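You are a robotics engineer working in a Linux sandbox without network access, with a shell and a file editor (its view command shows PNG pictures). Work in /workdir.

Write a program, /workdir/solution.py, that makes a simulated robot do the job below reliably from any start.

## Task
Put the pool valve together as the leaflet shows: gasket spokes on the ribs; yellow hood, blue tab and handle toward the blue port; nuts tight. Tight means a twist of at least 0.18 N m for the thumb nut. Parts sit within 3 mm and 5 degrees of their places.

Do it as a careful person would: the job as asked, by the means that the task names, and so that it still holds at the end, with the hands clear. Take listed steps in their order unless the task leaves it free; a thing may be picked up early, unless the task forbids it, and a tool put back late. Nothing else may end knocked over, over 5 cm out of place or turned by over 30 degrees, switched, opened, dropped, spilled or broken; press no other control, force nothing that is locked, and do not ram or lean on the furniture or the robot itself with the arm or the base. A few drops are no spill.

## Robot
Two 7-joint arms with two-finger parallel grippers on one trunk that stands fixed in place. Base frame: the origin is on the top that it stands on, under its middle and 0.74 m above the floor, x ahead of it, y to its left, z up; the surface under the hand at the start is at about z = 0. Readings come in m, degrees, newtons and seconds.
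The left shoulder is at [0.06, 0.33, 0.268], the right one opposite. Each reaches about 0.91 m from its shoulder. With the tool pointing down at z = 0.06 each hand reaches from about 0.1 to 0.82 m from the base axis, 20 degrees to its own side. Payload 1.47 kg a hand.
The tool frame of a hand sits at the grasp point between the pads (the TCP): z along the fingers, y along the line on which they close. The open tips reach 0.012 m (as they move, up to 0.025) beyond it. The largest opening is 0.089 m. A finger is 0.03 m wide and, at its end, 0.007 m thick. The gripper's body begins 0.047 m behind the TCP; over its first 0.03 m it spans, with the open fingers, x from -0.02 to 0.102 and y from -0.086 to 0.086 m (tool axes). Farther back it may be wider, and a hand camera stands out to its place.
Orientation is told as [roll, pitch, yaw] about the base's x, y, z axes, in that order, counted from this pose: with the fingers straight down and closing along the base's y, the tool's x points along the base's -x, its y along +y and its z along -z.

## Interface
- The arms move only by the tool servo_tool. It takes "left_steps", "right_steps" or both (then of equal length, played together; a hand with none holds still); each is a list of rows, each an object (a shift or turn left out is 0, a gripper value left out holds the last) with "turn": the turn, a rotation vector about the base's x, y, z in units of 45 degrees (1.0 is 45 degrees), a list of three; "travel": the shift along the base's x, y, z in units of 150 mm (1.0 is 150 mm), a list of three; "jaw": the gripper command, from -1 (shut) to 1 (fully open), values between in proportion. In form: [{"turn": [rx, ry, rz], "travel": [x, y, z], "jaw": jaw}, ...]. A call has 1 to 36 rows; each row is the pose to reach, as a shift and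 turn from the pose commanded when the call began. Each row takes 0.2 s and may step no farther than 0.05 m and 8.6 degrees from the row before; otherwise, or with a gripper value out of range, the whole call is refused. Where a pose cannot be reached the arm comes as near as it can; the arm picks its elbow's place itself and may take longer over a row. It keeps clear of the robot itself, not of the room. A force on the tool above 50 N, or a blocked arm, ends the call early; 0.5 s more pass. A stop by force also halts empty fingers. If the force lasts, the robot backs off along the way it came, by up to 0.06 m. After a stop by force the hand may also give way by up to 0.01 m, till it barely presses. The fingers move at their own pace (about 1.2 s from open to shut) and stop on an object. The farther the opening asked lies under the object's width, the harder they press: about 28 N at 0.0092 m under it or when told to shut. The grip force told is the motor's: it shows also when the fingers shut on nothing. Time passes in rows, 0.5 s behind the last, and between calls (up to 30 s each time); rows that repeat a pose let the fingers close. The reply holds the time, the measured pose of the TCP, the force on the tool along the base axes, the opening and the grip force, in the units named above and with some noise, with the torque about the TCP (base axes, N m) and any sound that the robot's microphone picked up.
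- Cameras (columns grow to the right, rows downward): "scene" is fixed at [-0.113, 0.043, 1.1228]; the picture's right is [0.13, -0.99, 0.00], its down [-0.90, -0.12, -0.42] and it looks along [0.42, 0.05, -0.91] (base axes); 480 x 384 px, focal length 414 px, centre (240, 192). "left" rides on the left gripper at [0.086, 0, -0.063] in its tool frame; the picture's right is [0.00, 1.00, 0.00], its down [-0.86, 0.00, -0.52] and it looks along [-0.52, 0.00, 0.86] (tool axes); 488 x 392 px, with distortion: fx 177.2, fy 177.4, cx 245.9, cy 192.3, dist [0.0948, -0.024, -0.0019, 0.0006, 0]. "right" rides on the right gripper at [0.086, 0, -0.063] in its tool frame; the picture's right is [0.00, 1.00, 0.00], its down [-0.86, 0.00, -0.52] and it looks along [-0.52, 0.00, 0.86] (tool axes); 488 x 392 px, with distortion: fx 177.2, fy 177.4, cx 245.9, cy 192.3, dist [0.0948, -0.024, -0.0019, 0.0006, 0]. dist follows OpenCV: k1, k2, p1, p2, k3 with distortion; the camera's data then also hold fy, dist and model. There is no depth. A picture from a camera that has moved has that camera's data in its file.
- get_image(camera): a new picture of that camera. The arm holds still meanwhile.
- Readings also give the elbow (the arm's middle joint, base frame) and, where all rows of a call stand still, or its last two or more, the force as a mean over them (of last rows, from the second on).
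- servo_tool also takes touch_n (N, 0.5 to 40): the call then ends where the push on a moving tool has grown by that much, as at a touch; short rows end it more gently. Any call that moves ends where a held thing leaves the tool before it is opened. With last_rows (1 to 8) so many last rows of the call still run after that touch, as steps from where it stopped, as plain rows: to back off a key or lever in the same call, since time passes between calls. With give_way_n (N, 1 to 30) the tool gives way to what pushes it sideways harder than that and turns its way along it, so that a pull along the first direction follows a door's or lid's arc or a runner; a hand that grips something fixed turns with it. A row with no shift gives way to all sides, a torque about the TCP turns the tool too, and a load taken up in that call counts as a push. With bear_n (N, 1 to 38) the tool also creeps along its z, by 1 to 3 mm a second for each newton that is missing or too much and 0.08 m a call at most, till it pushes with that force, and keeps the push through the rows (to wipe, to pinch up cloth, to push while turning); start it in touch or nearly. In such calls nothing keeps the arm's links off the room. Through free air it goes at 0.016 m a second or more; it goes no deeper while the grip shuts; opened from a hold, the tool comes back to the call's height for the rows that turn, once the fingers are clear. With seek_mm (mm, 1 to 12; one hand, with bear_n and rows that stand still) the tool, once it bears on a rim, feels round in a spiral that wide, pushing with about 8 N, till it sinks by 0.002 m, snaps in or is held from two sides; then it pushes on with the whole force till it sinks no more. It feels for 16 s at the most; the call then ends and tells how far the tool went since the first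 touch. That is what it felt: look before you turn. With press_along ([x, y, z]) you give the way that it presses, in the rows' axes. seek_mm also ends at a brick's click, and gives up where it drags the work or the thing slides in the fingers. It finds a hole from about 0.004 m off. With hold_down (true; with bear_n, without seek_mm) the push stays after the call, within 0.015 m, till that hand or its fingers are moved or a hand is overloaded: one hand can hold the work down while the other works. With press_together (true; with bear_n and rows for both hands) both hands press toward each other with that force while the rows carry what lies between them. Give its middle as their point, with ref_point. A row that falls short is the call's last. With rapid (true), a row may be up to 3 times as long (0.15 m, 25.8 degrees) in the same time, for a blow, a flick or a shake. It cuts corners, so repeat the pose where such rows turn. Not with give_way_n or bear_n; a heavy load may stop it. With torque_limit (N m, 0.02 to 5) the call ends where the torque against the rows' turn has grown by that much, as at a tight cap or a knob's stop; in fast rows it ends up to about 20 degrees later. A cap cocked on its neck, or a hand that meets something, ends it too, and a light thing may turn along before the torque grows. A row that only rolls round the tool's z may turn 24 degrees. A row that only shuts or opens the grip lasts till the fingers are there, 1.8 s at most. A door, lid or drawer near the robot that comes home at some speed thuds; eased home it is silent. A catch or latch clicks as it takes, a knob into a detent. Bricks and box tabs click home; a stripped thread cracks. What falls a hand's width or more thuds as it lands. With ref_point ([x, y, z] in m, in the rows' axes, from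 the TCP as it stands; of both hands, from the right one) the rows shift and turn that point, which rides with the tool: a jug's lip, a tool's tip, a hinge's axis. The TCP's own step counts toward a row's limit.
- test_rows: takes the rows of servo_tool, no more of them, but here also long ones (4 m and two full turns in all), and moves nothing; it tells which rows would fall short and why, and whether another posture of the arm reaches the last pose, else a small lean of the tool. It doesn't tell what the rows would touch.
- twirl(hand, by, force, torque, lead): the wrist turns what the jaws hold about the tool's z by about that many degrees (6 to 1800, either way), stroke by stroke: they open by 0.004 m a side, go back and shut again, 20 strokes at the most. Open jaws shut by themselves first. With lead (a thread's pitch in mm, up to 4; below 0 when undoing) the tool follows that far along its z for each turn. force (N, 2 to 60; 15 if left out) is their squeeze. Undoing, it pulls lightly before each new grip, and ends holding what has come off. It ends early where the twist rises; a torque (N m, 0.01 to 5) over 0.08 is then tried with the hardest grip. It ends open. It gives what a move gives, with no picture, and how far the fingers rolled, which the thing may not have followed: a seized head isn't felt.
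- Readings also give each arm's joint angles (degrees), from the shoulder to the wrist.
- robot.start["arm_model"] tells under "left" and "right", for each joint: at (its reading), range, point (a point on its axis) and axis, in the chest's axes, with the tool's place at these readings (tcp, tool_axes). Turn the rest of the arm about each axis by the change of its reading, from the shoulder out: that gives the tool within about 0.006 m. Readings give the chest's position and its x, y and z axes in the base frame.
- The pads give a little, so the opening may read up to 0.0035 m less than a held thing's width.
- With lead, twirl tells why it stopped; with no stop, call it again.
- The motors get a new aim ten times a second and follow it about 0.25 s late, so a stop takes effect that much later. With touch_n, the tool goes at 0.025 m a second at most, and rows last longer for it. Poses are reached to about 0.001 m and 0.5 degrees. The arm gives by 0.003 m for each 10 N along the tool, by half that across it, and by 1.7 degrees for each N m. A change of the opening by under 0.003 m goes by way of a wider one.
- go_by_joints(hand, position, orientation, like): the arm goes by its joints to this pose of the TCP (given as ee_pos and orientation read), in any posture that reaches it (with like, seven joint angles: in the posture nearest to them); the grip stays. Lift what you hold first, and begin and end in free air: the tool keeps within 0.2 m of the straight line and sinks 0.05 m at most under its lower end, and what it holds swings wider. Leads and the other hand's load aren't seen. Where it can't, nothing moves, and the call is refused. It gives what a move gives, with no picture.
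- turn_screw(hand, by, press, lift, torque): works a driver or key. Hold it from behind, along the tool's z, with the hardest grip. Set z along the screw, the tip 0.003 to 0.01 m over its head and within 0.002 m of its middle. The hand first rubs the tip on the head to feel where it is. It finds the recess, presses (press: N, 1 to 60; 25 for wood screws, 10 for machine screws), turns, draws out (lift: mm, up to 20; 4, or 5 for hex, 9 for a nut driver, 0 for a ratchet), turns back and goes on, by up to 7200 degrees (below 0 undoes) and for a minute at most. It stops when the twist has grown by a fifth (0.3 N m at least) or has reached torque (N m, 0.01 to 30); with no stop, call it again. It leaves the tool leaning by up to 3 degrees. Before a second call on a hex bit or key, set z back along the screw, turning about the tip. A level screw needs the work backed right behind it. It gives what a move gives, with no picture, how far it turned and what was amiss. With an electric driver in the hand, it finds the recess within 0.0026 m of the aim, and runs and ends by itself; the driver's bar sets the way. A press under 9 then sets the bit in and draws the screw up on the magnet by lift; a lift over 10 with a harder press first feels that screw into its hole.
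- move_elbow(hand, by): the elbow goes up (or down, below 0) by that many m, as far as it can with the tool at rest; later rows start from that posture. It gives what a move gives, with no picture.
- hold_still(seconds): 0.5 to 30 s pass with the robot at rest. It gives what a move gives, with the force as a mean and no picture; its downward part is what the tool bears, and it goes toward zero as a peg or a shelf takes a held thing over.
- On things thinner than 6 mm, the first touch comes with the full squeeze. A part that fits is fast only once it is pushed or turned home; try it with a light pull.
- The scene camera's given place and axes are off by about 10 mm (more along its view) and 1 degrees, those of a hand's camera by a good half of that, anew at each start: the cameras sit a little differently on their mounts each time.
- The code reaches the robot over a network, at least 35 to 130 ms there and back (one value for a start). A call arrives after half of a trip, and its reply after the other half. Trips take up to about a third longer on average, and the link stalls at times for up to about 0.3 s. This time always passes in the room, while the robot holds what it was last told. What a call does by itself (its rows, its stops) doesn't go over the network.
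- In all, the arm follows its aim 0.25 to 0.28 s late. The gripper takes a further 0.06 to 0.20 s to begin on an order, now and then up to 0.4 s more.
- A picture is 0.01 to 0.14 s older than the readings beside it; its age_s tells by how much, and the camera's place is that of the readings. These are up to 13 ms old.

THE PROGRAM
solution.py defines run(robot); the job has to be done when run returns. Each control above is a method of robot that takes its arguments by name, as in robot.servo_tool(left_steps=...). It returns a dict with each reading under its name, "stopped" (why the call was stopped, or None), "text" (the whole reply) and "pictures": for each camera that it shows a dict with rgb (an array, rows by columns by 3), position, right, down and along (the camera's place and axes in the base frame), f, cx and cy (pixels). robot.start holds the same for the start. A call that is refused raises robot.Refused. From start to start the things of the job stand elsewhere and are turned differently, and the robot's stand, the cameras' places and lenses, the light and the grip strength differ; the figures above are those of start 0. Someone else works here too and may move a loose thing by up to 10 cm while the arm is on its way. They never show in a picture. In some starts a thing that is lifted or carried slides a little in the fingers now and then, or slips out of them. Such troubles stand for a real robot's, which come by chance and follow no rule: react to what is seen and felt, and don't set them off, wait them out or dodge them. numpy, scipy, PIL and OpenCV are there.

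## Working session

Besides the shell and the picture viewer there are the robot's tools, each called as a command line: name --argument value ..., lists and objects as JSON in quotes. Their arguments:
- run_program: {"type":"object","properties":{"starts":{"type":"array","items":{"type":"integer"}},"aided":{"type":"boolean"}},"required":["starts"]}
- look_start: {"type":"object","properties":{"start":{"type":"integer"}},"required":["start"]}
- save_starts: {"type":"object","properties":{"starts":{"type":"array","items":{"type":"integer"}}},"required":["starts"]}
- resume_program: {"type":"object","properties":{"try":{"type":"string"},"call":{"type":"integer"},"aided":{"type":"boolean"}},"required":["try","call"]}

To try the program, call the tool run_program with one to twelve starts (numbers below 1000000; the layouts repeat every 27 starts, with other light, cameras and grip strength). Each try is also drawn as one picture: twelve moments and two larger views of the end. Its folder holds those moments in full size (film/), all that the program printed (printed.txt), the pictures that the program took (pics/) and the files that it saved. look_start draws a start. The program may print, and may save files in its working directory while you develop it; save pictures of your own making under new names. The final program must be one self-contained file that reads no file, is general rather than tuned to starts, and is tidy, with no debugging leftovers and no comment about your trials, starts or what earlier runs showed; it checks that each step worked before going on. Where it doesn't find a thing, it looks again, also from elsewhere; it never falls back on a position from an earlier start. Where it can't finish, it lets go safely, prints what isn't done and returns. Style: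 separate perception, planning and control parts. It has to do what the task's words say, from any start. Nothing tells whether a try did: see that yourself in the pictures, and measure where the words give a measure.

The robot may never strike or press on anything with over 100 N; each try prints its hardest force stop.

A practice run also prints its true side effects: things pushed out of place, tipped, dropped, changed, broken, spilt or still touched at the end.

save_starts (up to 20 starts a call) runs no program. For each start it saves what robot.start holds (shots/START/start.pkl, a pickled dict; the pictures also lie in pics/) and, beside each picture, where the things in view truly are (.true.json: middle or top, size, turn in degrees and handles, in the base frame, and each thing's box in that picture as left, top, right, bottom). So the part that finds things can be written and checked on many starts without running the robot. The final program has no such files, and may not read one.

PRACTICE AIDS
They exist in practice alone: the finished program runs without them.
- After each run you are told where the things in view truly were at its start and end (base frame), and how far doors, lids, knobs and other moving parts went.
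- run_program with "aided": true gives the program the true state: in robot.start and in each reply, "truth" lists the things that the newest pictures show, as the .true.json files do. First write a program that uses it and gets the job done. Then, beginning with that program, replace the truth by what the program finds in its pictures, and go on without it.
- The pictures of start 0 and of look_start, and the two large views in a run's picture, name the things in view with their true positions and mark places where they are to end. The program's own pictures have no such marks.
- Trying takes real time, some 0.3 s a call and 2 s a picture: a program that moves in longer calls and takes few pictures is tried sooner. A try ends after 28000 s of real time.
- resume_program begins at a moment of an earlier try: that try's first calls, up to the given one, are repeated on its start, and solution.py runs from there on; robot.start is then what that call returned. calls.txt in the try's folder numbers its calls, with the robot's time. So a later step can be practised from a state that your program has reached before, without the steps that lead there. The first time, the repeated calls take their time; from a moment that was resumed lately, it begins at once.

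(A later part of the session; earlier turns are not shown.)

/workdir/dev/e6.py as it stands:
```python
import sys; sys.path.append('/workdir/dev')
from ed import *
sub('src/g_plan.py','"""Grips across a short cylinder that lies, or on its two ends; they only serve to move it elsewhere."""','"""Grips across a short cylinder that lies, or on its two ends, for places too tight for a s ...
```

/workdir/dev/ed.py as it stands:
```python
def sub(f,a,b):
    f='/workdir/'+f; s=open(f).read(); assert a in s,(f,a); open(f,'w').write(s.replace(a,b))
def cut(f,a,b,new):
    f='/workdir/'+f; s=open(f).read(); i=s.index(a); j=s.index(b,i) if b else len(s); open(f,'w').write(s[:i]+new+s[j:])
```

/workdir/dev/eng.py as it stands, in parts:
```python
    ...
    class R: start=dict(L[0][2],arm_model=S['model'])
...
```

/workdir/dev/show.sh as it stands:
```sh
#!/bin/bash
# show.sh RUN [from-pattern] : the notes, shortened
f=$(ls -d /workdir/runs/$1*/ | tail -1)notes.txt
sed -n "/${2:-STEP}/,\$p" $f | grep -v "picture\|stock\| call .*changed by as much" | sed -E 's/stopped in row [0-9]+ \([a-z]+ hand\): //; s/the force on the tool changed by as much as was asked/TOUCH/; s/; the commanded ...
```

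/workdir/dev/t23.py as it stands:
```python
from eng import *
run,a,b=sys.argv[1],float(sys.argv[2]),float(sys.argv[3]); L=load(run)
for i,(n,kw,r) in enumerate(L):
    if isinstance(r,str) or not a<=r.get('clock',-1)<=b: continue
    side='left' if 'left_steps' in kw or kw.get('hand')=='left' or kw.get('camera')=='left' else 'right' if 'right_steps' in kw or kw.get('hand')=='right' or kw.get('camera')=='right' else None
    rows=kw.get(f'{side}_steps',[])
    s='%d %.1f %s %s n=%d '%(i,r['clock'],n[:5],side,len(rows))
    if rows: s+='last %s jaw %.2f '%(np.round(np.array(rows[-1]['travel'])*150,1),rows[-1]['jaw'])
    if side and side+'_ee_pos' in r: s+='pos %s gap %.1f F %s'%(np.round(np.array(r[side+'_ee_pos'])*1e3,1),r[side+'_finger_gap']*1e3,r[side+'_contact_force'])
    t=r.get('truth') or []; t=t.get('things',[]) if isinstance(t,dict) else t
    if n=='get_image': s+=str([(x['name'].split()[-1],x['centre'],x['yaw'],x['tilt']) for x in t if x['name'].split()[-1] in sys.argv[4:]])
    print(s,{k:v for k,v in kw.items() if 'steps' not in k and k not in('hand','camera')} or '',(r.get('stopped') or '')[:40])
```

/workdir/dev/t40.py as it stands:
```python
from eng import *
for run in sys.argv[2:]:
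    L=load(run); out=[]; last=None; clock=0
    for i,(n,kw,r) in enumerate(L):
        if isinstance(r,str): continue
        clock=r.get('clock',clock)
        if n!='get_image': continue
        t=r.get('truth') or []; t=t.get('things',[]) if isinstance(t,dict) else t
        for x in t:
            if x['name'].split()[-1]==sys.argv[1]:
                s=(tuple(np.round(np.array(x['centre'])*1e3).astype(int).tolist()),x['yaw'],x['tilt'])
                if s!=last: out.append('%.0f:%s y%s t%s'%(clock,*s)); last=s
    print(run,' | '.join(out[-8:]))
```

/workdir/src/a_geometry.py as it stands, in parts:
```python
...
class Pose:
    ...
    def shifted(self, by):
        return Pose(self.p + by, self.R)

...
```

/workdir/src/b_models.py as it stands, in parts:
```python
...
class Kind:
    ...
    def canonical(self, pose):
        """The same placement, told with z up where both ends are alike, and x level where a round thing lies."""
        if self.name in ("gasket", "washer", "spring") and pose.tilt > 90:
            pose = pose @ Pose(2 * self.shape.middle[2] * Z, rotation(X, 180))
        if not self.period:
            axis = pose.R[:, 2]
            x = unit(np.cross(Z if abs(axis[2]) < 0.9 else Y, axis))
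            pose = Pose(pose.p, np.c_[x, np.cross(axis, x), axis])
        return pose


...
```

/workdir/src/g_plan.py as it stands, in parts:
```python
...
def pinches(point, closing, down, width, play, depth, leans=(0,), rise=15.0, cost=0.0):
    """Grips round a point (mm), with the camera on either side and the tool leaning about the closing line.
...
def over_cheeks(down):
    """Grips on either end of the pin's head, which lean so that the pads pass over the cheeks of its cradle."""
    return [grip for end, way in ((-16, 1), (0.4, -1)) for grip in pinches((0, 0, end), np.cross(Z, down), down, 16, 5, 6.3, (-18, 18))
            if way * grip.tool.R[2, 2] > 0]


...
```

View /workdir/o.png

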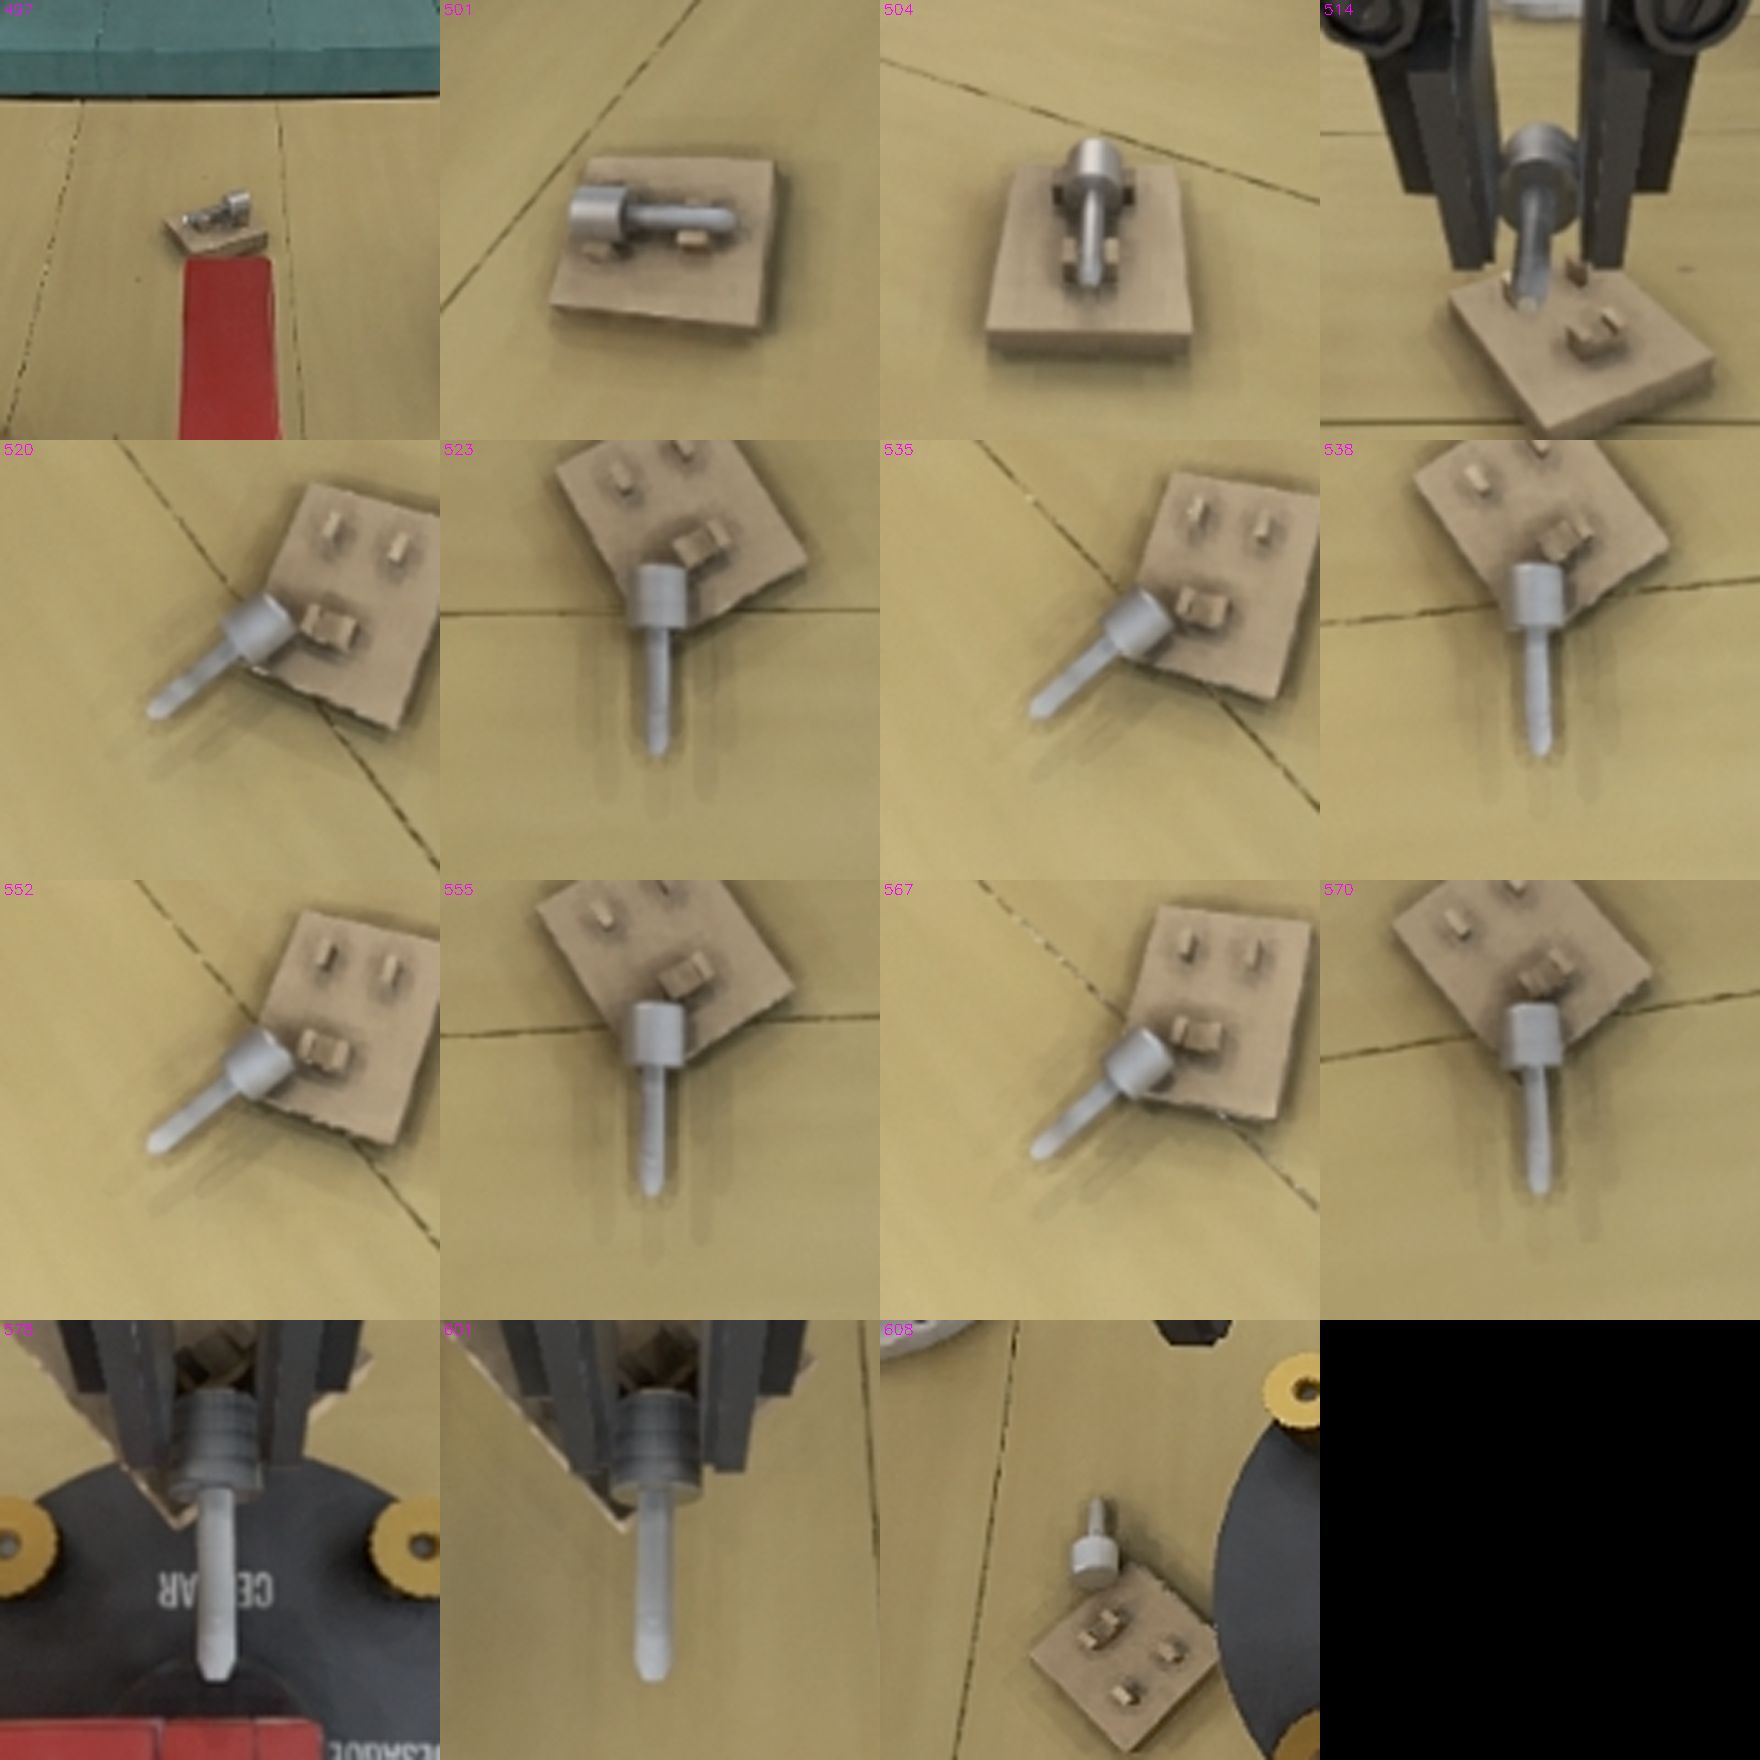

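```bash
cd /workdir; cat > /tmp/e4.py <<'EOF'
import sys; sys.path.append('/workdir/dev')
from ed import *
sub('src/g_plan.py','''    return [grip for end, way in ((-16, 1), (0.4, -1)) for grip in pinches((0, 0, end), np.cross(Z, down), down, 16, 5, 6.3, (-18, 18))
            if way * grip.tool.R[2, 2] > 0]''','''    return [grip for end, depth, way in ((-16, 6.3, 1), (-4.4, 4.8, -1))
            for grip in pinches((0, 0, end), np.cross(Z, down), down, 16, 5, depth, (-18, 18)) if way * grip.tool.R[2, 2] > 0]''')
sub('src/b_models.py','''        """The same placement, told with z up where both ends are alike, and x level where a round thing lies."""
''','''        """The same placement, no lower than the table; z is up where both ends are alike, x level where a round thing lies."""
        pose = pose.shifted(Z * max(0.0, -pose(self.shape.corners)[:, 2].min()))
''')
EOF
python3 /tmp/e4.py; python3 dev/t40.py holder 029_start80 028_start80; for r in 104 105 107 108 113 114 103 106; do echo == $r; W=190 dev/show.sh 030_start$r "STEP 0" "settled\|before\|loose\|stroke\|travel" | uniq | grep -B4 -A2 "SETBACK the fingers missed" | grep -v " pin " | head -24; done
```

```text
029_start80 6:(346, -333, 9) y-64.0 t0 | 894:(344, -335, 9) y-61.0 t0
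028_start80 6:(346, -333, 9) y-64.0 t0 | 1291:(346, -333, 9) y-62.0 t0
== 104
 283.2 choose nut (455.9 -241.5 1.8 y0.0 t1.3) to_seat 0.4593 right (456.4 -241.9 31.3 y10.0 t178.7) | err [-2. 2.3 1.3] true y-28 t0
 295.9 track nut 0.6487 (458.3 -244.5 -0.0 y-1.0 t0.4) 2 | err [0.3 -0.5 -0.5] true y-28 t0
 304.5 at grip [0.1241 -0.0776 -0.4477] 
 305.8 clasp nut 0 0.0252 [-0.2 0.07 -0.1 ] 
 309.0 SETBACK the fingers missed the nut 
 312.1 choose nut (458.3 -244.5 -0.0 y0.0 t0.4) to_seat 0.3026 right (458.5 -244.5 29.4 y60.0 t179.6) | err [0.3 -0.5 -0.5] true y-28 t0
 319.4 track nut 0.705 (405.9 -222.7 -0.0 y-0.0 t0.3) 2 | err [0.9 0.3 -0.5] true y-12 t0
== 105
 287.8 choose nut (394.3 -174.5 -0.5 y-0.0 t0.6) to_seat 0.1924 left (394.1 -174.2 29.0 y-60.0 t179.4) | err [0.2 -0.4 -1. ] true y173 t0
 299.7 track nut 0.7298 (394.1 -173.5 -1.3 y-5.6 t1.1) 2 | err [0.1 0.3 -1.8] true y173 t0
 306.4 at grip [-0.1736 -0.666 0.0599] 
 307.7 clasp nut 0 0.0252 [0.12 -0.12 -0.26] 
 311.1 SETBACK the fingers missed the nut 
 314.2 choose nut (394.1 -173.5 -1.3 y0.0 t1.1) to_seat 0.17 left (394.3 -174.0 28.1 y-10.0 t178.9) | err [0.1 0.3 -1.8] true y173 t0
 324.1 track nut 0.7065 (451.0 -209.0 -0.6 y2.1 t0.2) 2 | err [-0.1 0. -1.1] true y-169 t0
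== 107
 325.5 choose nut (516.0 -166.4 -0.5 y0.0 t0.7) to_seat 0.3229 right (516.2 -166.7 29.0 y20.0 t179.3) | err [-0.9 -0.5 -1. ] true y-47 t0
 338.6 track nut 0.8222 (516.5 -166.2 -0.6 y5.2 t0.8) 2 | err [-0.4 -0.3 -1.1] true y-47 t0
 347.9 at grip [0.919 -0.2917 0.8 ] 
 349.3 clasp nut 0 0.0252 [0. -0.05 -0.09] 
 352.4 SETBACK the fingers missed the nut 
 355.6 choose nut (516.5 -166.2 -0.6 y0.0 t0.8) to_seat 0.1693 right (516.8 -166.5 28.9 y-30.0 t179.2) | err [-0.4 -0.3 -1.1] true y-47 t0
 363.0 track nut 0.8487 (496.6 -249.2 -0.1 y-8.9 t0.5) 2 | err [0.7 0.7 -0.6] true y-45 t0
--
 983.2 at grip [-0.97 0.81 4.51] TOUCH 
1005.5 at grip [-1.63 0.55 6.25] TOUCH 
1026.1 at grip [-1.47 0.9 4.5 ] TOUCH 
== 108
 527.0 choose nut (442.0 -357.0 -0.1 y-0.0 t1.3) to_seat 0.6227 right (441.5 -357.4 29.4 y-10.0 t178.7) | err [-0.1 0.9 -0.6] true y146 t0
 537.5 track nut 0.7302 (442.2 -357.7 0.3 y0.1 t0.8) 2 | err [0.1 0.2 -0.2] true y146 t0
 546.9 at grip [-0.2016 -0.0076 0.3756] 
 548.4 clasp nut 0 0.0252 [-0.01 0.05 -0.09] 
 551.6 SETBACK the fingers missed the nut 
 554.5 choose nut (442.2 -357.7 0.3 y-0.0 t0.8) to_seat 0.4554 right (441.9 -358.0 29.8 y40.0 t179.2) | err [0.1 0.2 -0.2] true y146 t0
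 561.9 track nut 0.676 (354.7 -335.4 -0.1 y-0.2 t0.3) 2 | err [-0.2 0.6 -0.6] true y141 t0
== 113
 618.2 choose nut (461.4 -174.7 0.6 y-0.0 t1.2) to_seat 0.408 right (461.4 -175.3 30.0 y50.0 t178.8) | err [0.4 1.2 0.1] true y97 t0
 630.4 track nut 0.8326 (460.1 -176.3 -1.0 y11.8 t0.7) 2 | err [-0.8 -0.2 -1.5] true y97 t0
 638.5 at grip [-0.1992 -0.1933 -0.1519] 
 640.3 clasp nut 0 0.0252 [0.03 -0.1 0.11] 
 643.7 SETBACK the fingers missed the nut 
 647.1 choose nut (460.1 -176.3 -1.0 y0.0 t0.7) to_seat 0.22 right (460.3 -176.0 28.5 y100.0 t179.3) | err [-0.8 -0.2 -1.5] true y97 t0
 654.5 track nut 0.8199 (390.1 -158.1 0.1 y-11.6 t0.5) 2 | err [0.2 -0.1 -0.4] true y91 t0
== 114
 653.2 choose nut (228.6 -377.1 3.0 y-0.0 t0.3) to_seat 2.56 right (234.5 -379.3 35.5 y-20.0 t165.3) | err [1.6 1.9 2.5] true y-140 t0
 667.0 track nut 0.6822 (226.8 -378.9 -0.4 y-0.4 t0.5) 2 | err [-0.2 0.1 -0.9] true y-140 t0
 676.7 at grip [0.0675 0.0099 0.4359] 
 678.0 clasp nut 0 0.0252 [0.04 0.04 -0.26] 
 681.4 SETBACK the fingers missed the nut 
 684.5 choose nut (226.8 -378.9 -0.4 y0.0 t0.5) to_seat 2.754 right (233.0 -376.9 32.1 y20.1 t164.9) | err [-0.2 0.1 -0.9] true y-140 t0
 691.0 track nut 0.6942 (239.7 -293.3 -0.7 y-5.4 t1.3) 2 | err [-0.1 -0.4 -1.2] true y-130 t0
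== 103
 247.8 choose spring (539.5 303.4 -0.6 y0.0 t2.5) to_seat 0.6218 left (540.1 304.6 30.2 y30.0 t177.5) | err [-1.3 -1.2 -0.6] true y138 t0
 258.8 track spring 0.7977 (540.5 304.4 -0.7 y-3.4 t1.5) 2 | err [-0.5 -0.3 -0.7] true y138 t0
 265.5 at grip [-0.3375 0.8428 -0.2057] 
 267.1 clasp spring 0 0.03 [0.05 -0.17 0.02] 
 270.5 SETBACK the fingers missed the spring 
 273.5 choose spring (540.5 304.4 -0.7 y-0.0 t1.5) to_seat 0.5268 left (540.4 305.2 30.1 y-40.0 t178.5) | err [-0.5 -0.3 -0.7] true y138 t0
 283.9 track spring 0.8327 (483.6 288.4 -0.5 y13.6 t1.4) 1 | err [-0.1 0.2 -0.5] true y141 t0
== 106
 71.9 STEP 0 gasket after call 41 
 71.9 choose gasket (481.9 294.4 1.1 y39.5 t0.6) to_seat 1.218 left (510.0 283.6 27.1 y-20.5 t179.4) | err [-0.1 -0.6 1.1] true y-81 t0
 97.9 track gasket 0.9071 (482.0 294.7 0.2 y39.0 t0.2) 2 | err [-0. -0.3 0.2] true y-81 t0
 104.8 at grip [-0.21 -0.75 7.07] TOUCH 
 107.8 SETBACK the fingers missed the gasket 
 110.6 choose gasket (482.0 294.7 0.2 y39.0 t0.2) to_seat 1.132 left (505.3 313.5 26.3 y39.0 t179.8) | err [-0. -0.3 0.2] true y-81 t0
 120.2 track gasket 0.9367 (557.2 295.4 -0.0 y43.6 t0.1) 2 | err [0.2 -0.6 -0. ] true y-76 t0
```

```bash
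cd /workdir; for r in 104 106 107 110 112; do echo == $r; W=150 dev/show.sh 030_start$r "STEP 0" "before\|loose\|stroke\|travel\|regard" | uniq | grep -B8 -A7 "SETBACK the nut did not" ; done; grep -B5 -A3 "no clear way" runs/030_start106/notes.txt | cut -c1-220
```

```text
== 104
 684.3 clasp nut 0.0238 0.0252 [0.03 0.07 0.14] 
 690.1 final nut (287.5 -52.8 136.9 y74.7 t1.6) | err [-0.3 -0.6 -1.6] true y-24 t0
 691.8 settled [-0.0001 -0.0001 0. ] [0.2523 -0.1637 0.0732] 
 691.8 insert [0.02 -0.01 13.54] [0.2523 -0.1637 0.0732] [0.3 0.1 -1.1] 
 695.8 insert [-0.18 0.49 3.94] [0.2523 -0.1637 0.0732] [0.1 0.1 0.4] TOUCH 
 696.9 final nut (286.6 -52.6 103.5 y74.9 t0.4) | err [-0.3 -0.5 -2. ] true y-24 t2
 696.9 insert [-0.24 0.25 4.05] [-0.2298 0.3193 0.0742] [-0.01 -0.25 0.32] 
 700.3 insert [-0.57 -0.69 2.75] [-0.3008 0.3898 0.1741] [-0.2 0. -1.5] TOUCH 
 700.3 SETBACK the nut did not go in 
 705.0 final nut (286.8 -53.4 138.4 y74.9 t0.3) | err [-0.2 -1.4 -1.1] true y-24 t2
 706.6 settled [-0.0001 -0.0003 0.0002] [0.1355 -0.3819 0.059 ] 
 706.6 insert [0.09 -0.23 13.72] [0.1355 -0.3819 0.059 ] [-0.6 0.4 0.6] 
 710.4 insert [0.35 0.03 4.42] [0.0648 -0.3112 0.0591] [-0.9 0.7 -1. ] TOUCH 
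 711.4 final nut (288.4 -51.6 105.0 y74.9 t2.5) | err [0.1 0.2 -0.5] true y-24 t2
 711.4 insert [1.59 1.21 5.49] [1.5 -2. 0.08] [-0.09 -0.29 -0.53] 
 714.3 insert [1.45 1.15 5.29] [1.57 -1.93 0.08] [0.2 -0.5 -1.1] TOUCH 
== 106
 513.0 clasp nut 0.0259 0.0252 [-0.06 0.16 0.3 ] 
 520.3 final nut (287.5 2.2 135.6 y104.9 t1.1) | err [-0.4 -0.7 -0.9] true y-171 t1
 524.3 settled [0. 0.0006 0. ] [0.1172 0.0995 0.0566] 
 524.3 insert [-0.01 0.63 13.5 ] [0.1172 0.0995 0.0566] [0. 0.5 -0.9] 
 527.9 insert [0.09 0.51 4.31] [-0.2458 -0.2365 0.1806] [-0.5 -0.3 0. ] TOUCH 
 529.0 final nut (287.4 3.7 104.0 y104.9 t0.4) | err [-0.6 -0.2 -0.5] true y-171 t1
 529.0 insert [0.14 0.48 4.47] [-0.3744 0.0451 0.1776] [-0.52 -0.64 -0.05] 
 532.9 insert [-0.06 0.28 4.17] [-0.3744 0.0451 0.1776] [-0.3 -0.3 0.3] TOUCH 
 532.9 SETBACK the nut did not go in 
 537.6 final nut (286.8 4.8 137.8 y104.9 t0.4) | err [-0.1 -0.2 -0.7] true y-171 t1
 540.0 settled [0.0001 -0. 0.0004] [-0.1054 -0.0305 -0.0229] 
 540.0 insert [0.14 -0.07 13.95] [-0.1054 -0.0305 -0.0229] [-0.1 0.1 -0.5] 
 544.2 insert [-0.05 -0.27 3.65] [-0.1054 -0.0306 0.0771] [-0.1 -0.4 -0.8] TOUCH 
 545.2 final nut (287.2 2.9 103.2 y104.8 t0.4) | err [0.2 -0.1 -1.3] true y-171 t1
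 545.2 insert [-0.06 -0.38 3.67] [-0.3732 0.0611 0.0763] [-0.26 -0.21 -0.65] 
 551.2 insert [-0.65 -0.35 -1.33] [-0.1784 0.1612 -0.3725] [-0.5 0.2 0.6] TOUCH 
--
 645.9 clasp nut 0.0242 0.0252 [0.01 0.13 0.25] 
 653.2 final nut (393.4 1.2 139.1 y59.3 t1.0) | err [0.5 0.3 -0.4] true y-109 t0
 655.7 settled [0. 0.0002 0.0001] [-0.0034 -0.201 -0.0415] 
 655.7 insert [0.13 0.19 13.57] [-0.0034 -0.201 -0.0415] [-0.4 0.3 -0.6] 
 659.4 insert [1.1 1.36 4.67] [-0.0797 -0.1363 -0.0413] [0.8 -1. -0.4] TOUCH 
 660.5 final nut (394.5 4.2 104.5 y59.7 t0.6) | err [0.5 0.3 -0. ] true y-109 t1
 660.5 insert [1.1 1.47 5. ] [-0.5041 0.2953 -0.0422] [-0.87 -0.68 -0.18] 
 663.2 insert [0.8 1.27 4.7 ] [-0.5041 0.2953 -0.0422] [-0.9 -0.1 0.1] TOUCH 
 663.2 SETBACK the nut did not go in 
 668.0 final nut (391.1 5.3 137.8 y59.7 t0.4) | err [0.1 0.3 -0.7] true y-109 t2
 670.4 settled [-0.0004 -0.0001 0.0004] [-0.2292 0.3573 -0.0365] 
 670.4 insert [-0.59 -0.24 13.85] [-0.2292 0.3573 -0.0365] [-0.1 -0.3 0. ] 
 675.6 insert [0.0075 0.5615 0.3487] [-0.2292 0.3573 -0.0365] [-1.4 0.2 -0.8] TOUCH 
 682.2 settled [0.0003 0.0004 -0.0008] [-0.1439 -0.1389 0. ] 
 682.2 trimmed (393.4 2.8 123.4 y-164.0 t180.0) 304 
 743.2 call 397 servo_tool the torque grew by the amount asked [] 
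== 107
 503.5 clasp nut 0.0255 0.0252 [-0.13 0.13 0.25] 
 509.9 final nut (285.2 151.8 136.4 y44.7 t0.6) | err [0.2 -0.2 -1.2] true y102 t1
 511.4 settled [0.0003 0.0001 0.0001] [-0.0889 -0.0148 0.2381] 
 511.4 insert [0.36 0.04 13.56] [-0.0889 -0.0148 0.2381] [-0.3 -0.2 -0.6] 
 515.8 insert [1.36 -1.16 4.56] [-0.0889 -0.0148 0.2381] [-0.5 0.6 0.3] TOUCH 
 516.8 final nut (288.4 151.9 104.0 y45.2 t0.3) | err [0.4 -0.1 -1.5] true y103 t1
 516.8 insert [1.37 -1.19 4.55] [-0.2327 -0.1208 0.2398] [-0.46 0.35 0.02] 
 520.7 insert [0.94 -1.03 3.45] [-0.3236 -0.0785 0.14 ] [-2. 0.4 1. ] TOUCH 
 520.7 SETBACK the nut did not go in 
 525.5 final nut (285.7 152.3 138.0 y44.7 t0.2) | err [-0.3 -0.8 -1.5] true y102 t1
 529.5 settled [-0. 0.0001 -0.0003] [0.0088 0.109 0.144 ] 
 529.5 insert [-0.06 0.13 13.16] [0.0088 0.109 0.144 ] [-0.8 0.5 -1. ] 
 535.0 insert [-0.01 -0.49 -1.74] [-0.0333 0.0183 0.1431] [0.2 0.5 0.4] TOUCH 
 542.6 settled [0.0002 0.0001 -0.0001] [-0.0464 0.1336 0.2999] 
 542.6 trimmed (287.0 153.0 123.4 y-140.0 t180.0) 312 
 598.3 call 325 servo_tool the torque grew by the amount asked [] 
== 110
 318.6 clasp nut 0.024 0.0252 [0.23 -0.09 -0.02] 
 324.2 final nut (341.2 -52.5 135.8 y60.3 t0.7) | err [0.3 0.6 -0.7] true y-28 t0
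 328.9 settled [0.0011 -0.0002 -0.0002] [0.0553 -0.2427 -0.1582] 
 328.9 insert [1.27 -0.13 13.32] [0.0553 -0.2427 -0.1582] [-0.1 0.6 -2.1] 
 332.8 insert [1.36 -0.2 4.55] [-0.2626 0.1433 -0.1577] [-1. 0.2 -0.4] TOUCH 
 333.9 final nut (344.3 -53.3 104.1 y59.7 t0.3) | err [0.4 -0.3 -0.4] true y-29 t0
 333.9 insert [1.39 -0.19 4.65] [-0.2808 0.1421 -0.1583] [-0.46 0.12 -0.13] 
 338.3 insert [1.09 -0.09 4.65] [-0.2808 0.1421 -0.1583] [-1.5 0.2 -1.5] TOUCH 
 338.3 SETBACK the nut did not go in 
 342.9 final nut (342.0 -52.4 135.8 y59.6 t0.1) | err [-0.1 0.6 -0.7] true y-29 t1
 345.3 settled [-0.0003 0.0004 0.0002] [0.0439 -0.0041 0.2303] 
 345.3 insert [-0.33 0.42 13.71] [0.0439 -0.0041 0.2303] [0. 0. -1.1] 
 350.8 insert [0.3679 0.324 -0.8912] [0.0439 -0.0041 0.2303] [0.9 -0.3 -0.2] TOUCH 
 359.5 settled [-0.0003 0.0001 0.0001] [0.0023 0.1414 0.0999] 
 359.5 trimmed (343.0 -53.2 123.4 y-164.0 t180.0) 304 
 418.6 call 240 servo_tool the torque grew by the amount asked [] 
== 112
 325.8 clasp nut 0.0239 0.0252 [0.14 -0.05 0.03] 
 331.5 final nut (343.0 196.8 138.5 y45.4 t0.6) | err [0.1 -0.2 -1. ] true y178 t1
 334.0 settled [-0. -0.0004 -0.0002] [-0.3549 -0.3067 -0.124 ] 
 334.0 insert [0.16 -0.58 13.32] [-0.3549 -0.3067 -0.124 ] [0.1 0.3 -0.8] 
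 337.6 insert [1.43 -0.41 5.01] [-0.222 -0.2584 -0.1225] [-0.1 0.8 0.5] TOUCH 
 338.7 final nut (344.5 196.5 104.6 y44.9 t0.3) | err [-0.5 0.6 -0.9] true y178 t1
 338.7 insert [1.41 -0.41 5.04] [-0.2611 -0.117 -0.1209] [-0.62 0.2 -0.01] 
 341.6 insert [1.01 -0.51 4.64] [-0.2611 -0.117 -0.1209] [-0.5 0.3 -0.6] TOUCH 
 341.6 SETBACK the nut did not go in 
 346.3 final nut (342.1 196.1 136.9 y44.9 t0.4) | err [-0.8 0.1 -1.6] true y178 t1
 348.8 settled [0.0003 0.0005 -0.0002] [0.1586 -0.0604 -0.1149] 
 348.8 insert [0.29 0.61 13.34] [0.1586 -0.0604 -0.1149] [-0.1 -0.5 -1.4] 
 353.0 insert [-0.81 1.11 2.34] [0.1586 -0.0604 -0.1149] [-0.1 0. -0.6] TOUCH 
 365.4 settled [0.0005 0.0002 0.0006] [0.0092 -0.2234 -0.3998] 
 365.4 trimmed (343.1 196.9 123.4 y132.0 t180.0) 312 
 419.8 call 227 servo_tool the torque grew by the amount asked [] 
 295.2   picture 179 left 
 295.2   track cover 0.9899 (317.0 -219.8 -0.6 y-105.4 t0.2) 2 | err [-0.2  0.2 -1.4] true y-105 t0
 300.4   settled [ 0.0001 -0.0003  0.0003] [-0.0178 -0.2172  0.0122] 
 301.5   at grip [ 0.6649  0.1523 -0.9358] None 
 303.4   clasp cover 0.0512 0.052 [-0.11  0.06  0.21] 
 305.5 SETBACK the left arm has no clear way 
 305.5 SETBACK the left arm has no clear way 
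 311.4 travel left (443.0 484.1 92.6 y10.1 t179.6) [0.0041 0.4506] [-17.   3.  -6. 138.   1.  40. -13.] [-22.   2.  -0. 139.   0.  39. -12.] None 
 312.4   picture 188 left 
 312.4   before cover (445.4 486.6 57.1 y-30.0 t0.4) | err [-3.5 -0.4  4.4] true y-42 t37
```

```bash
cd /workdir; W=200 dev/show.sh 030_start106 "STEP 4" "settled\|stroke" | sed '/STEP 5/,$d' | uniq | head -50; ls runs/030_start106/state*; cd dev; python3 t23.py 030_start106 294 313 cover | cut -c1-200
```

```text
 286.2 STEP 4 cover after call 173 
 286.2 choose cover (316.7 -219.0 0.1 y-105.4 t0.3) to_seat 0.1349 left (316.6 -219.2 35.5 y-65.4 t179.7) | err [-0.5 1. -0.7] true y-105 t0
 290.1 travel left (316.5 -219.5 115.5 y-145.4 t179.7) [0.003 0.1668] [31. 41. 45. 89. -32. 63. -61.] [65. 33. -0. 91. -0. 57. -80.] 
 294.1 travel left (316.5 -219.5 105.5 y-65.4 t179.7) [0.0017 0.2299] [41. 38. 31. 90. -22. 59. 13.] [65. 33. -0. 91. -0. 56. -0.] 
 295.2 track cover 0.9899 (317.0 -219.8 -0.6 y-105.4 t0.2) 2 | err [-0.2 0.2 -1.4] true y-105 t0
 301.5 at grip [0.6649 0.1523 -0.9358] 
 303.4 clasp cover 0.0512 0.052 [-0.11 0.06 0.21] 
 305.5 SETBACK the left arm has no clear way 
 311.4 travel left (443.0 484.1 92.6 y10.1 t179.6) [0.0041 0.4506] [-17. 3. -6. 138. 1. 40. -13.] [-22. 2. -0. 139. 0. 39. -12.] 
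 312.4 before cover (445.4 486.6 57.1 y-30.0 t0.4) | err [-3.5 -0.4 4.4] true y-42 t37
 312.4 regard cover (444.8 486.2 56.0 y-29.7 t0.1) 0.07146 | err [-4.2 -0.8 3.2] true y-42 t37
 312.4 loose cover (451.3 487.9 54.3 y-30.3 t11.1) 0.1059 | err [-1.6 0.5 2.4] true y-42 t37
 312.4 spun cover (451.3 488.0 54.1 y-41.0 t11.7) 0.1356 | err [-2.7 -0.4 2.1] true y-42 t37
 312.4 final cover (451.3 488.0 54.1 y-41.0 t11.7) | err [-2.7 -0.4 2.1] true y-42 t37
 316.7 choose cover (450.2 487.0 47.7 y-39.8 t10.5) to_seat 0.7328 left (443.7 486.6 82.5 y80.9 t169.5) | err [-3.3 -1.4 -4.3] true y-42 t37
 323.7 travel left (429.1 485.8 161.1 y160.3 t169.5) [0.0021 0.2063] [-33. -15. 9. 147. 10. 38. 129.] [-24. -14. -1. 147. 6. 38. 132.] 
 329.7 travel left (431.0 485.9 151.3 y80.9 t169.5) [0.0028 0.1359] [-20. -13. -4. 148. 5. 35. 53.] [-24. -13. -1. 147. 6. 36. 52.] 
 330.8 track cover 0.985 (456.2 487.3 -0.6 y-34.1 t0.1) 2 | err [-0. -0.3 -1.3] true y-34 t0
 330.8 choose cover (456.2 487.3 -0.6 y-34.1 t0.1) to_seat 0.2685 left (456.3 487.3 34.9 y85.9 t179.9) | err [-0. -0.3 -1.3] true y-34 t0
 336.7 travel left (456.3 487.5 114.9 y165.9 t179.9) [0.0037 0.3138] [-29. 2. 7. 134. -0. 44. 144.] [-22. 2. -0. 135. 0. 43. 144.] 
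 340.6 travel left (456.3 487.5 104.9 y85.9 t179.9) [0.0015 0.3282] [-30. 3. 8. 136. -0. 42. 64.] [-22. 3. -0. 136. 0. 41. 64.] 
 341.7 track cover 0.9683 (456.1 487.4 -0.4 y-34.1 t0.1) 4 | err [-0.1 -0.1 -1.2] true y-34 t0
 349.4 at grip [0.0775 0.5941 -0.864 ] 
 351.3 clasp cover 0.0521 0.052 [0.06 -0.16 0.51] 
 357.1 travel left (340.5 -49.8 215.7 y30.1 t179.7) [0.002 0.1302] [8. 2. 46. 117. -2. 61. 85.] [53. 1. -0. 117. 0. 61. 83.] 
 358.2 before cover (339.7 -51.4 180.9 y-90.2 t0.1) | err [-0.4 -0.5 -0.9] true y-90 t0
 358.2 regard cover (339.9 -51.4 180.8 y-90.0 t0.0) 0.5155 | err [-0.1 -0.6 -0.9] true y-90 t0
 358.2 loose cover (339.9 -51.4 180.8 y-90.1 t0.0) 0.5167 | err [-0.1 -0.6 -0.9] true y-90 t0
 358.2 spun cover (339.9 -51.4 180.8 y-90.0 t0.0) 0.5157 | err [-0.1 -0.6 -0.9] true y-90 t0
 358.2 final cover (339.9 -51.4 180.8 y-90.0 t0.0) | err [-0.1 -0.6 -0.9] true y-90 t0
 361.0 insert [-0.45 -0.31 71.32] [0.1123 0.0443 -0.2697] [0.4 -0.3 -2.6] 
 366.2 insert [-0.2712 -0.194 -0.3749] [-0.0242 0.0815 -0.2695] [0.4 0.9 -2.5] TOUCH 
 371.4 INSPECT cover 0.9536 (339.7 -50.4 84.4 y-90.3 t0.5) [0.8359 0.47 ] 1 | err [-0.3 -0.4 -1.3] true y-90 t0
runs/030_start106/state_112.pkl
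runs/030_start106/state_143.pkl
runs/030_start106/state_173.pkl
runs/030_start106/state_221.pkl
runs/030_start106/state_277.pkl
runs/030_start106/state_341.pkl
runs/030_start106/state_408.pkl
runs/030_start106/state_41.pkl
runs/030_start106/state_459.pkl
runs/030_start106/state_496.pkl
runs/030_start106/state_88.pkl
177 294.1 servo left n=11 last [ -0.5  -1.6 -12.6] jaw 1.00 pos [ 316.  -220.4  104.2] gap 88.3 F [-0.2, 0.1, 0.8]  
178 295.2 hold_ None n=0  {'seconds': 0.5} 
180 297.2 servo left n=6 last [ 0.8  0.3 -9.5] jaw 0.66 pos [ 317.7 -219.8   94.9] gap 73.9 F [0.3, 0.3, -0.5]  
181 299.6 servo left n=2 last [ -0.8  -0.2 -48.1] jaw 0.66 pos [ 317.4 -221.5   46. ] gap 73.9 F [-0.3, -0.1, -0.3] {'touch_n': 4} 
182 300.4 servo left n=1 last [-0.5  1.5  0.8] jaw 0.66 pos [ 317.  -220.3   47.1] gap 73.9 F [-0.3, -0.6, -0.3]  
183 301.5 servo left n=1 last [ -0.1   0.3 -12.3] jaw 0.66 pos [ 317.6 -219.8   33.9] gap 73.9 F [0.6, -0.2, -1.1] {'touch_n': 4} 
184 303.4 servo left n=1 last [0. 0. 0.] jaw -1.00 pos [ 317.3 -219.8   34. ] gap 51.2 F [0.2, 0.1, 0.3]  
185 305.5 servo left n=5 last [ 0.   0.  58.9] jaw -1.00 pos [ 315.3 -218.    94.1] gap 50.2 F [0.0, -0.8, -2.6]  
186 311.4 servo left n=24 last [127.7 702.1  -1.5] jaw -1.00 pos [445.4 487.3  91.7] gap 50.2 F [-0.6, 0.2, 0.5]  
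187 312.4 hold_ None n=0  {'seconds': 0.5} 
```

```bash
cd /workdir && wc -l src/*.py && ls dev && ls runs | tail -15
```

```text
   221 src/a_geometry.py
   127 src/b_models.py
   211 src/c_view.py
   238 src/d_search.py
   178 src/e_scene.py
   207 src/f_reach.py
   360 src/g_plan.py
   136 src/h_arm.py
   209 src/i_workplace.py
   348 src/j_job.py
  2235 total
bodies.json
build.py
devtail.py
e1.py
e2.py
e3.py
e4.py
e5.py
e6.py
ed.py
eng.py
guardb.pkl
kin.py
m2.pkl
mont.py
old
probe1.py
probe2.py
replay.py
show.sh
t1.py
t10.py
t11.py
t12.py
t13.py
t14.py
t15.py
t16.py
t17.py
t18.py
t19.py
t2.py
t20.py
t21.py
t22.py
t23.py
t24.py
t25.py
t26.py
t27.py
t28.py
t29.py
t3.py
t30.py
t31.py
t32.py
t33.py
t34.py
t35.py
t36.py
t37.py
t38.py
t4.py
t40.py
t41.py
t42.py
t43.py
t44.py
t45.py
t46.py
t47.py
t48.py
t49.py
t5.py
t50.py
t51.py
t52.py
t53.py
t54.py
t55.py
t56.py
t57.py
t58.py
t59.py
t6.py
t60.py
t61.py
t62.py
t63.py
t64.py
t7.py
t70.py
t71.py
t72.py
t73.py
t74.py
t75.py
t76.py
t77.py
t78.py
t79.py
t8.py
t80.py
t81.py
t82.py
t83.py
t84.py
t85.py
t86.py
t9.py
x1.py
x_faults.py
x_guard.py
xlib.py
029_start86
029_start91
029_start92
030_start103
030_start104
030_start105
030_start106
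030_start107
030_start108
030_start109
030_start110
030_start111
030_start112
030_start113
030_start114
```

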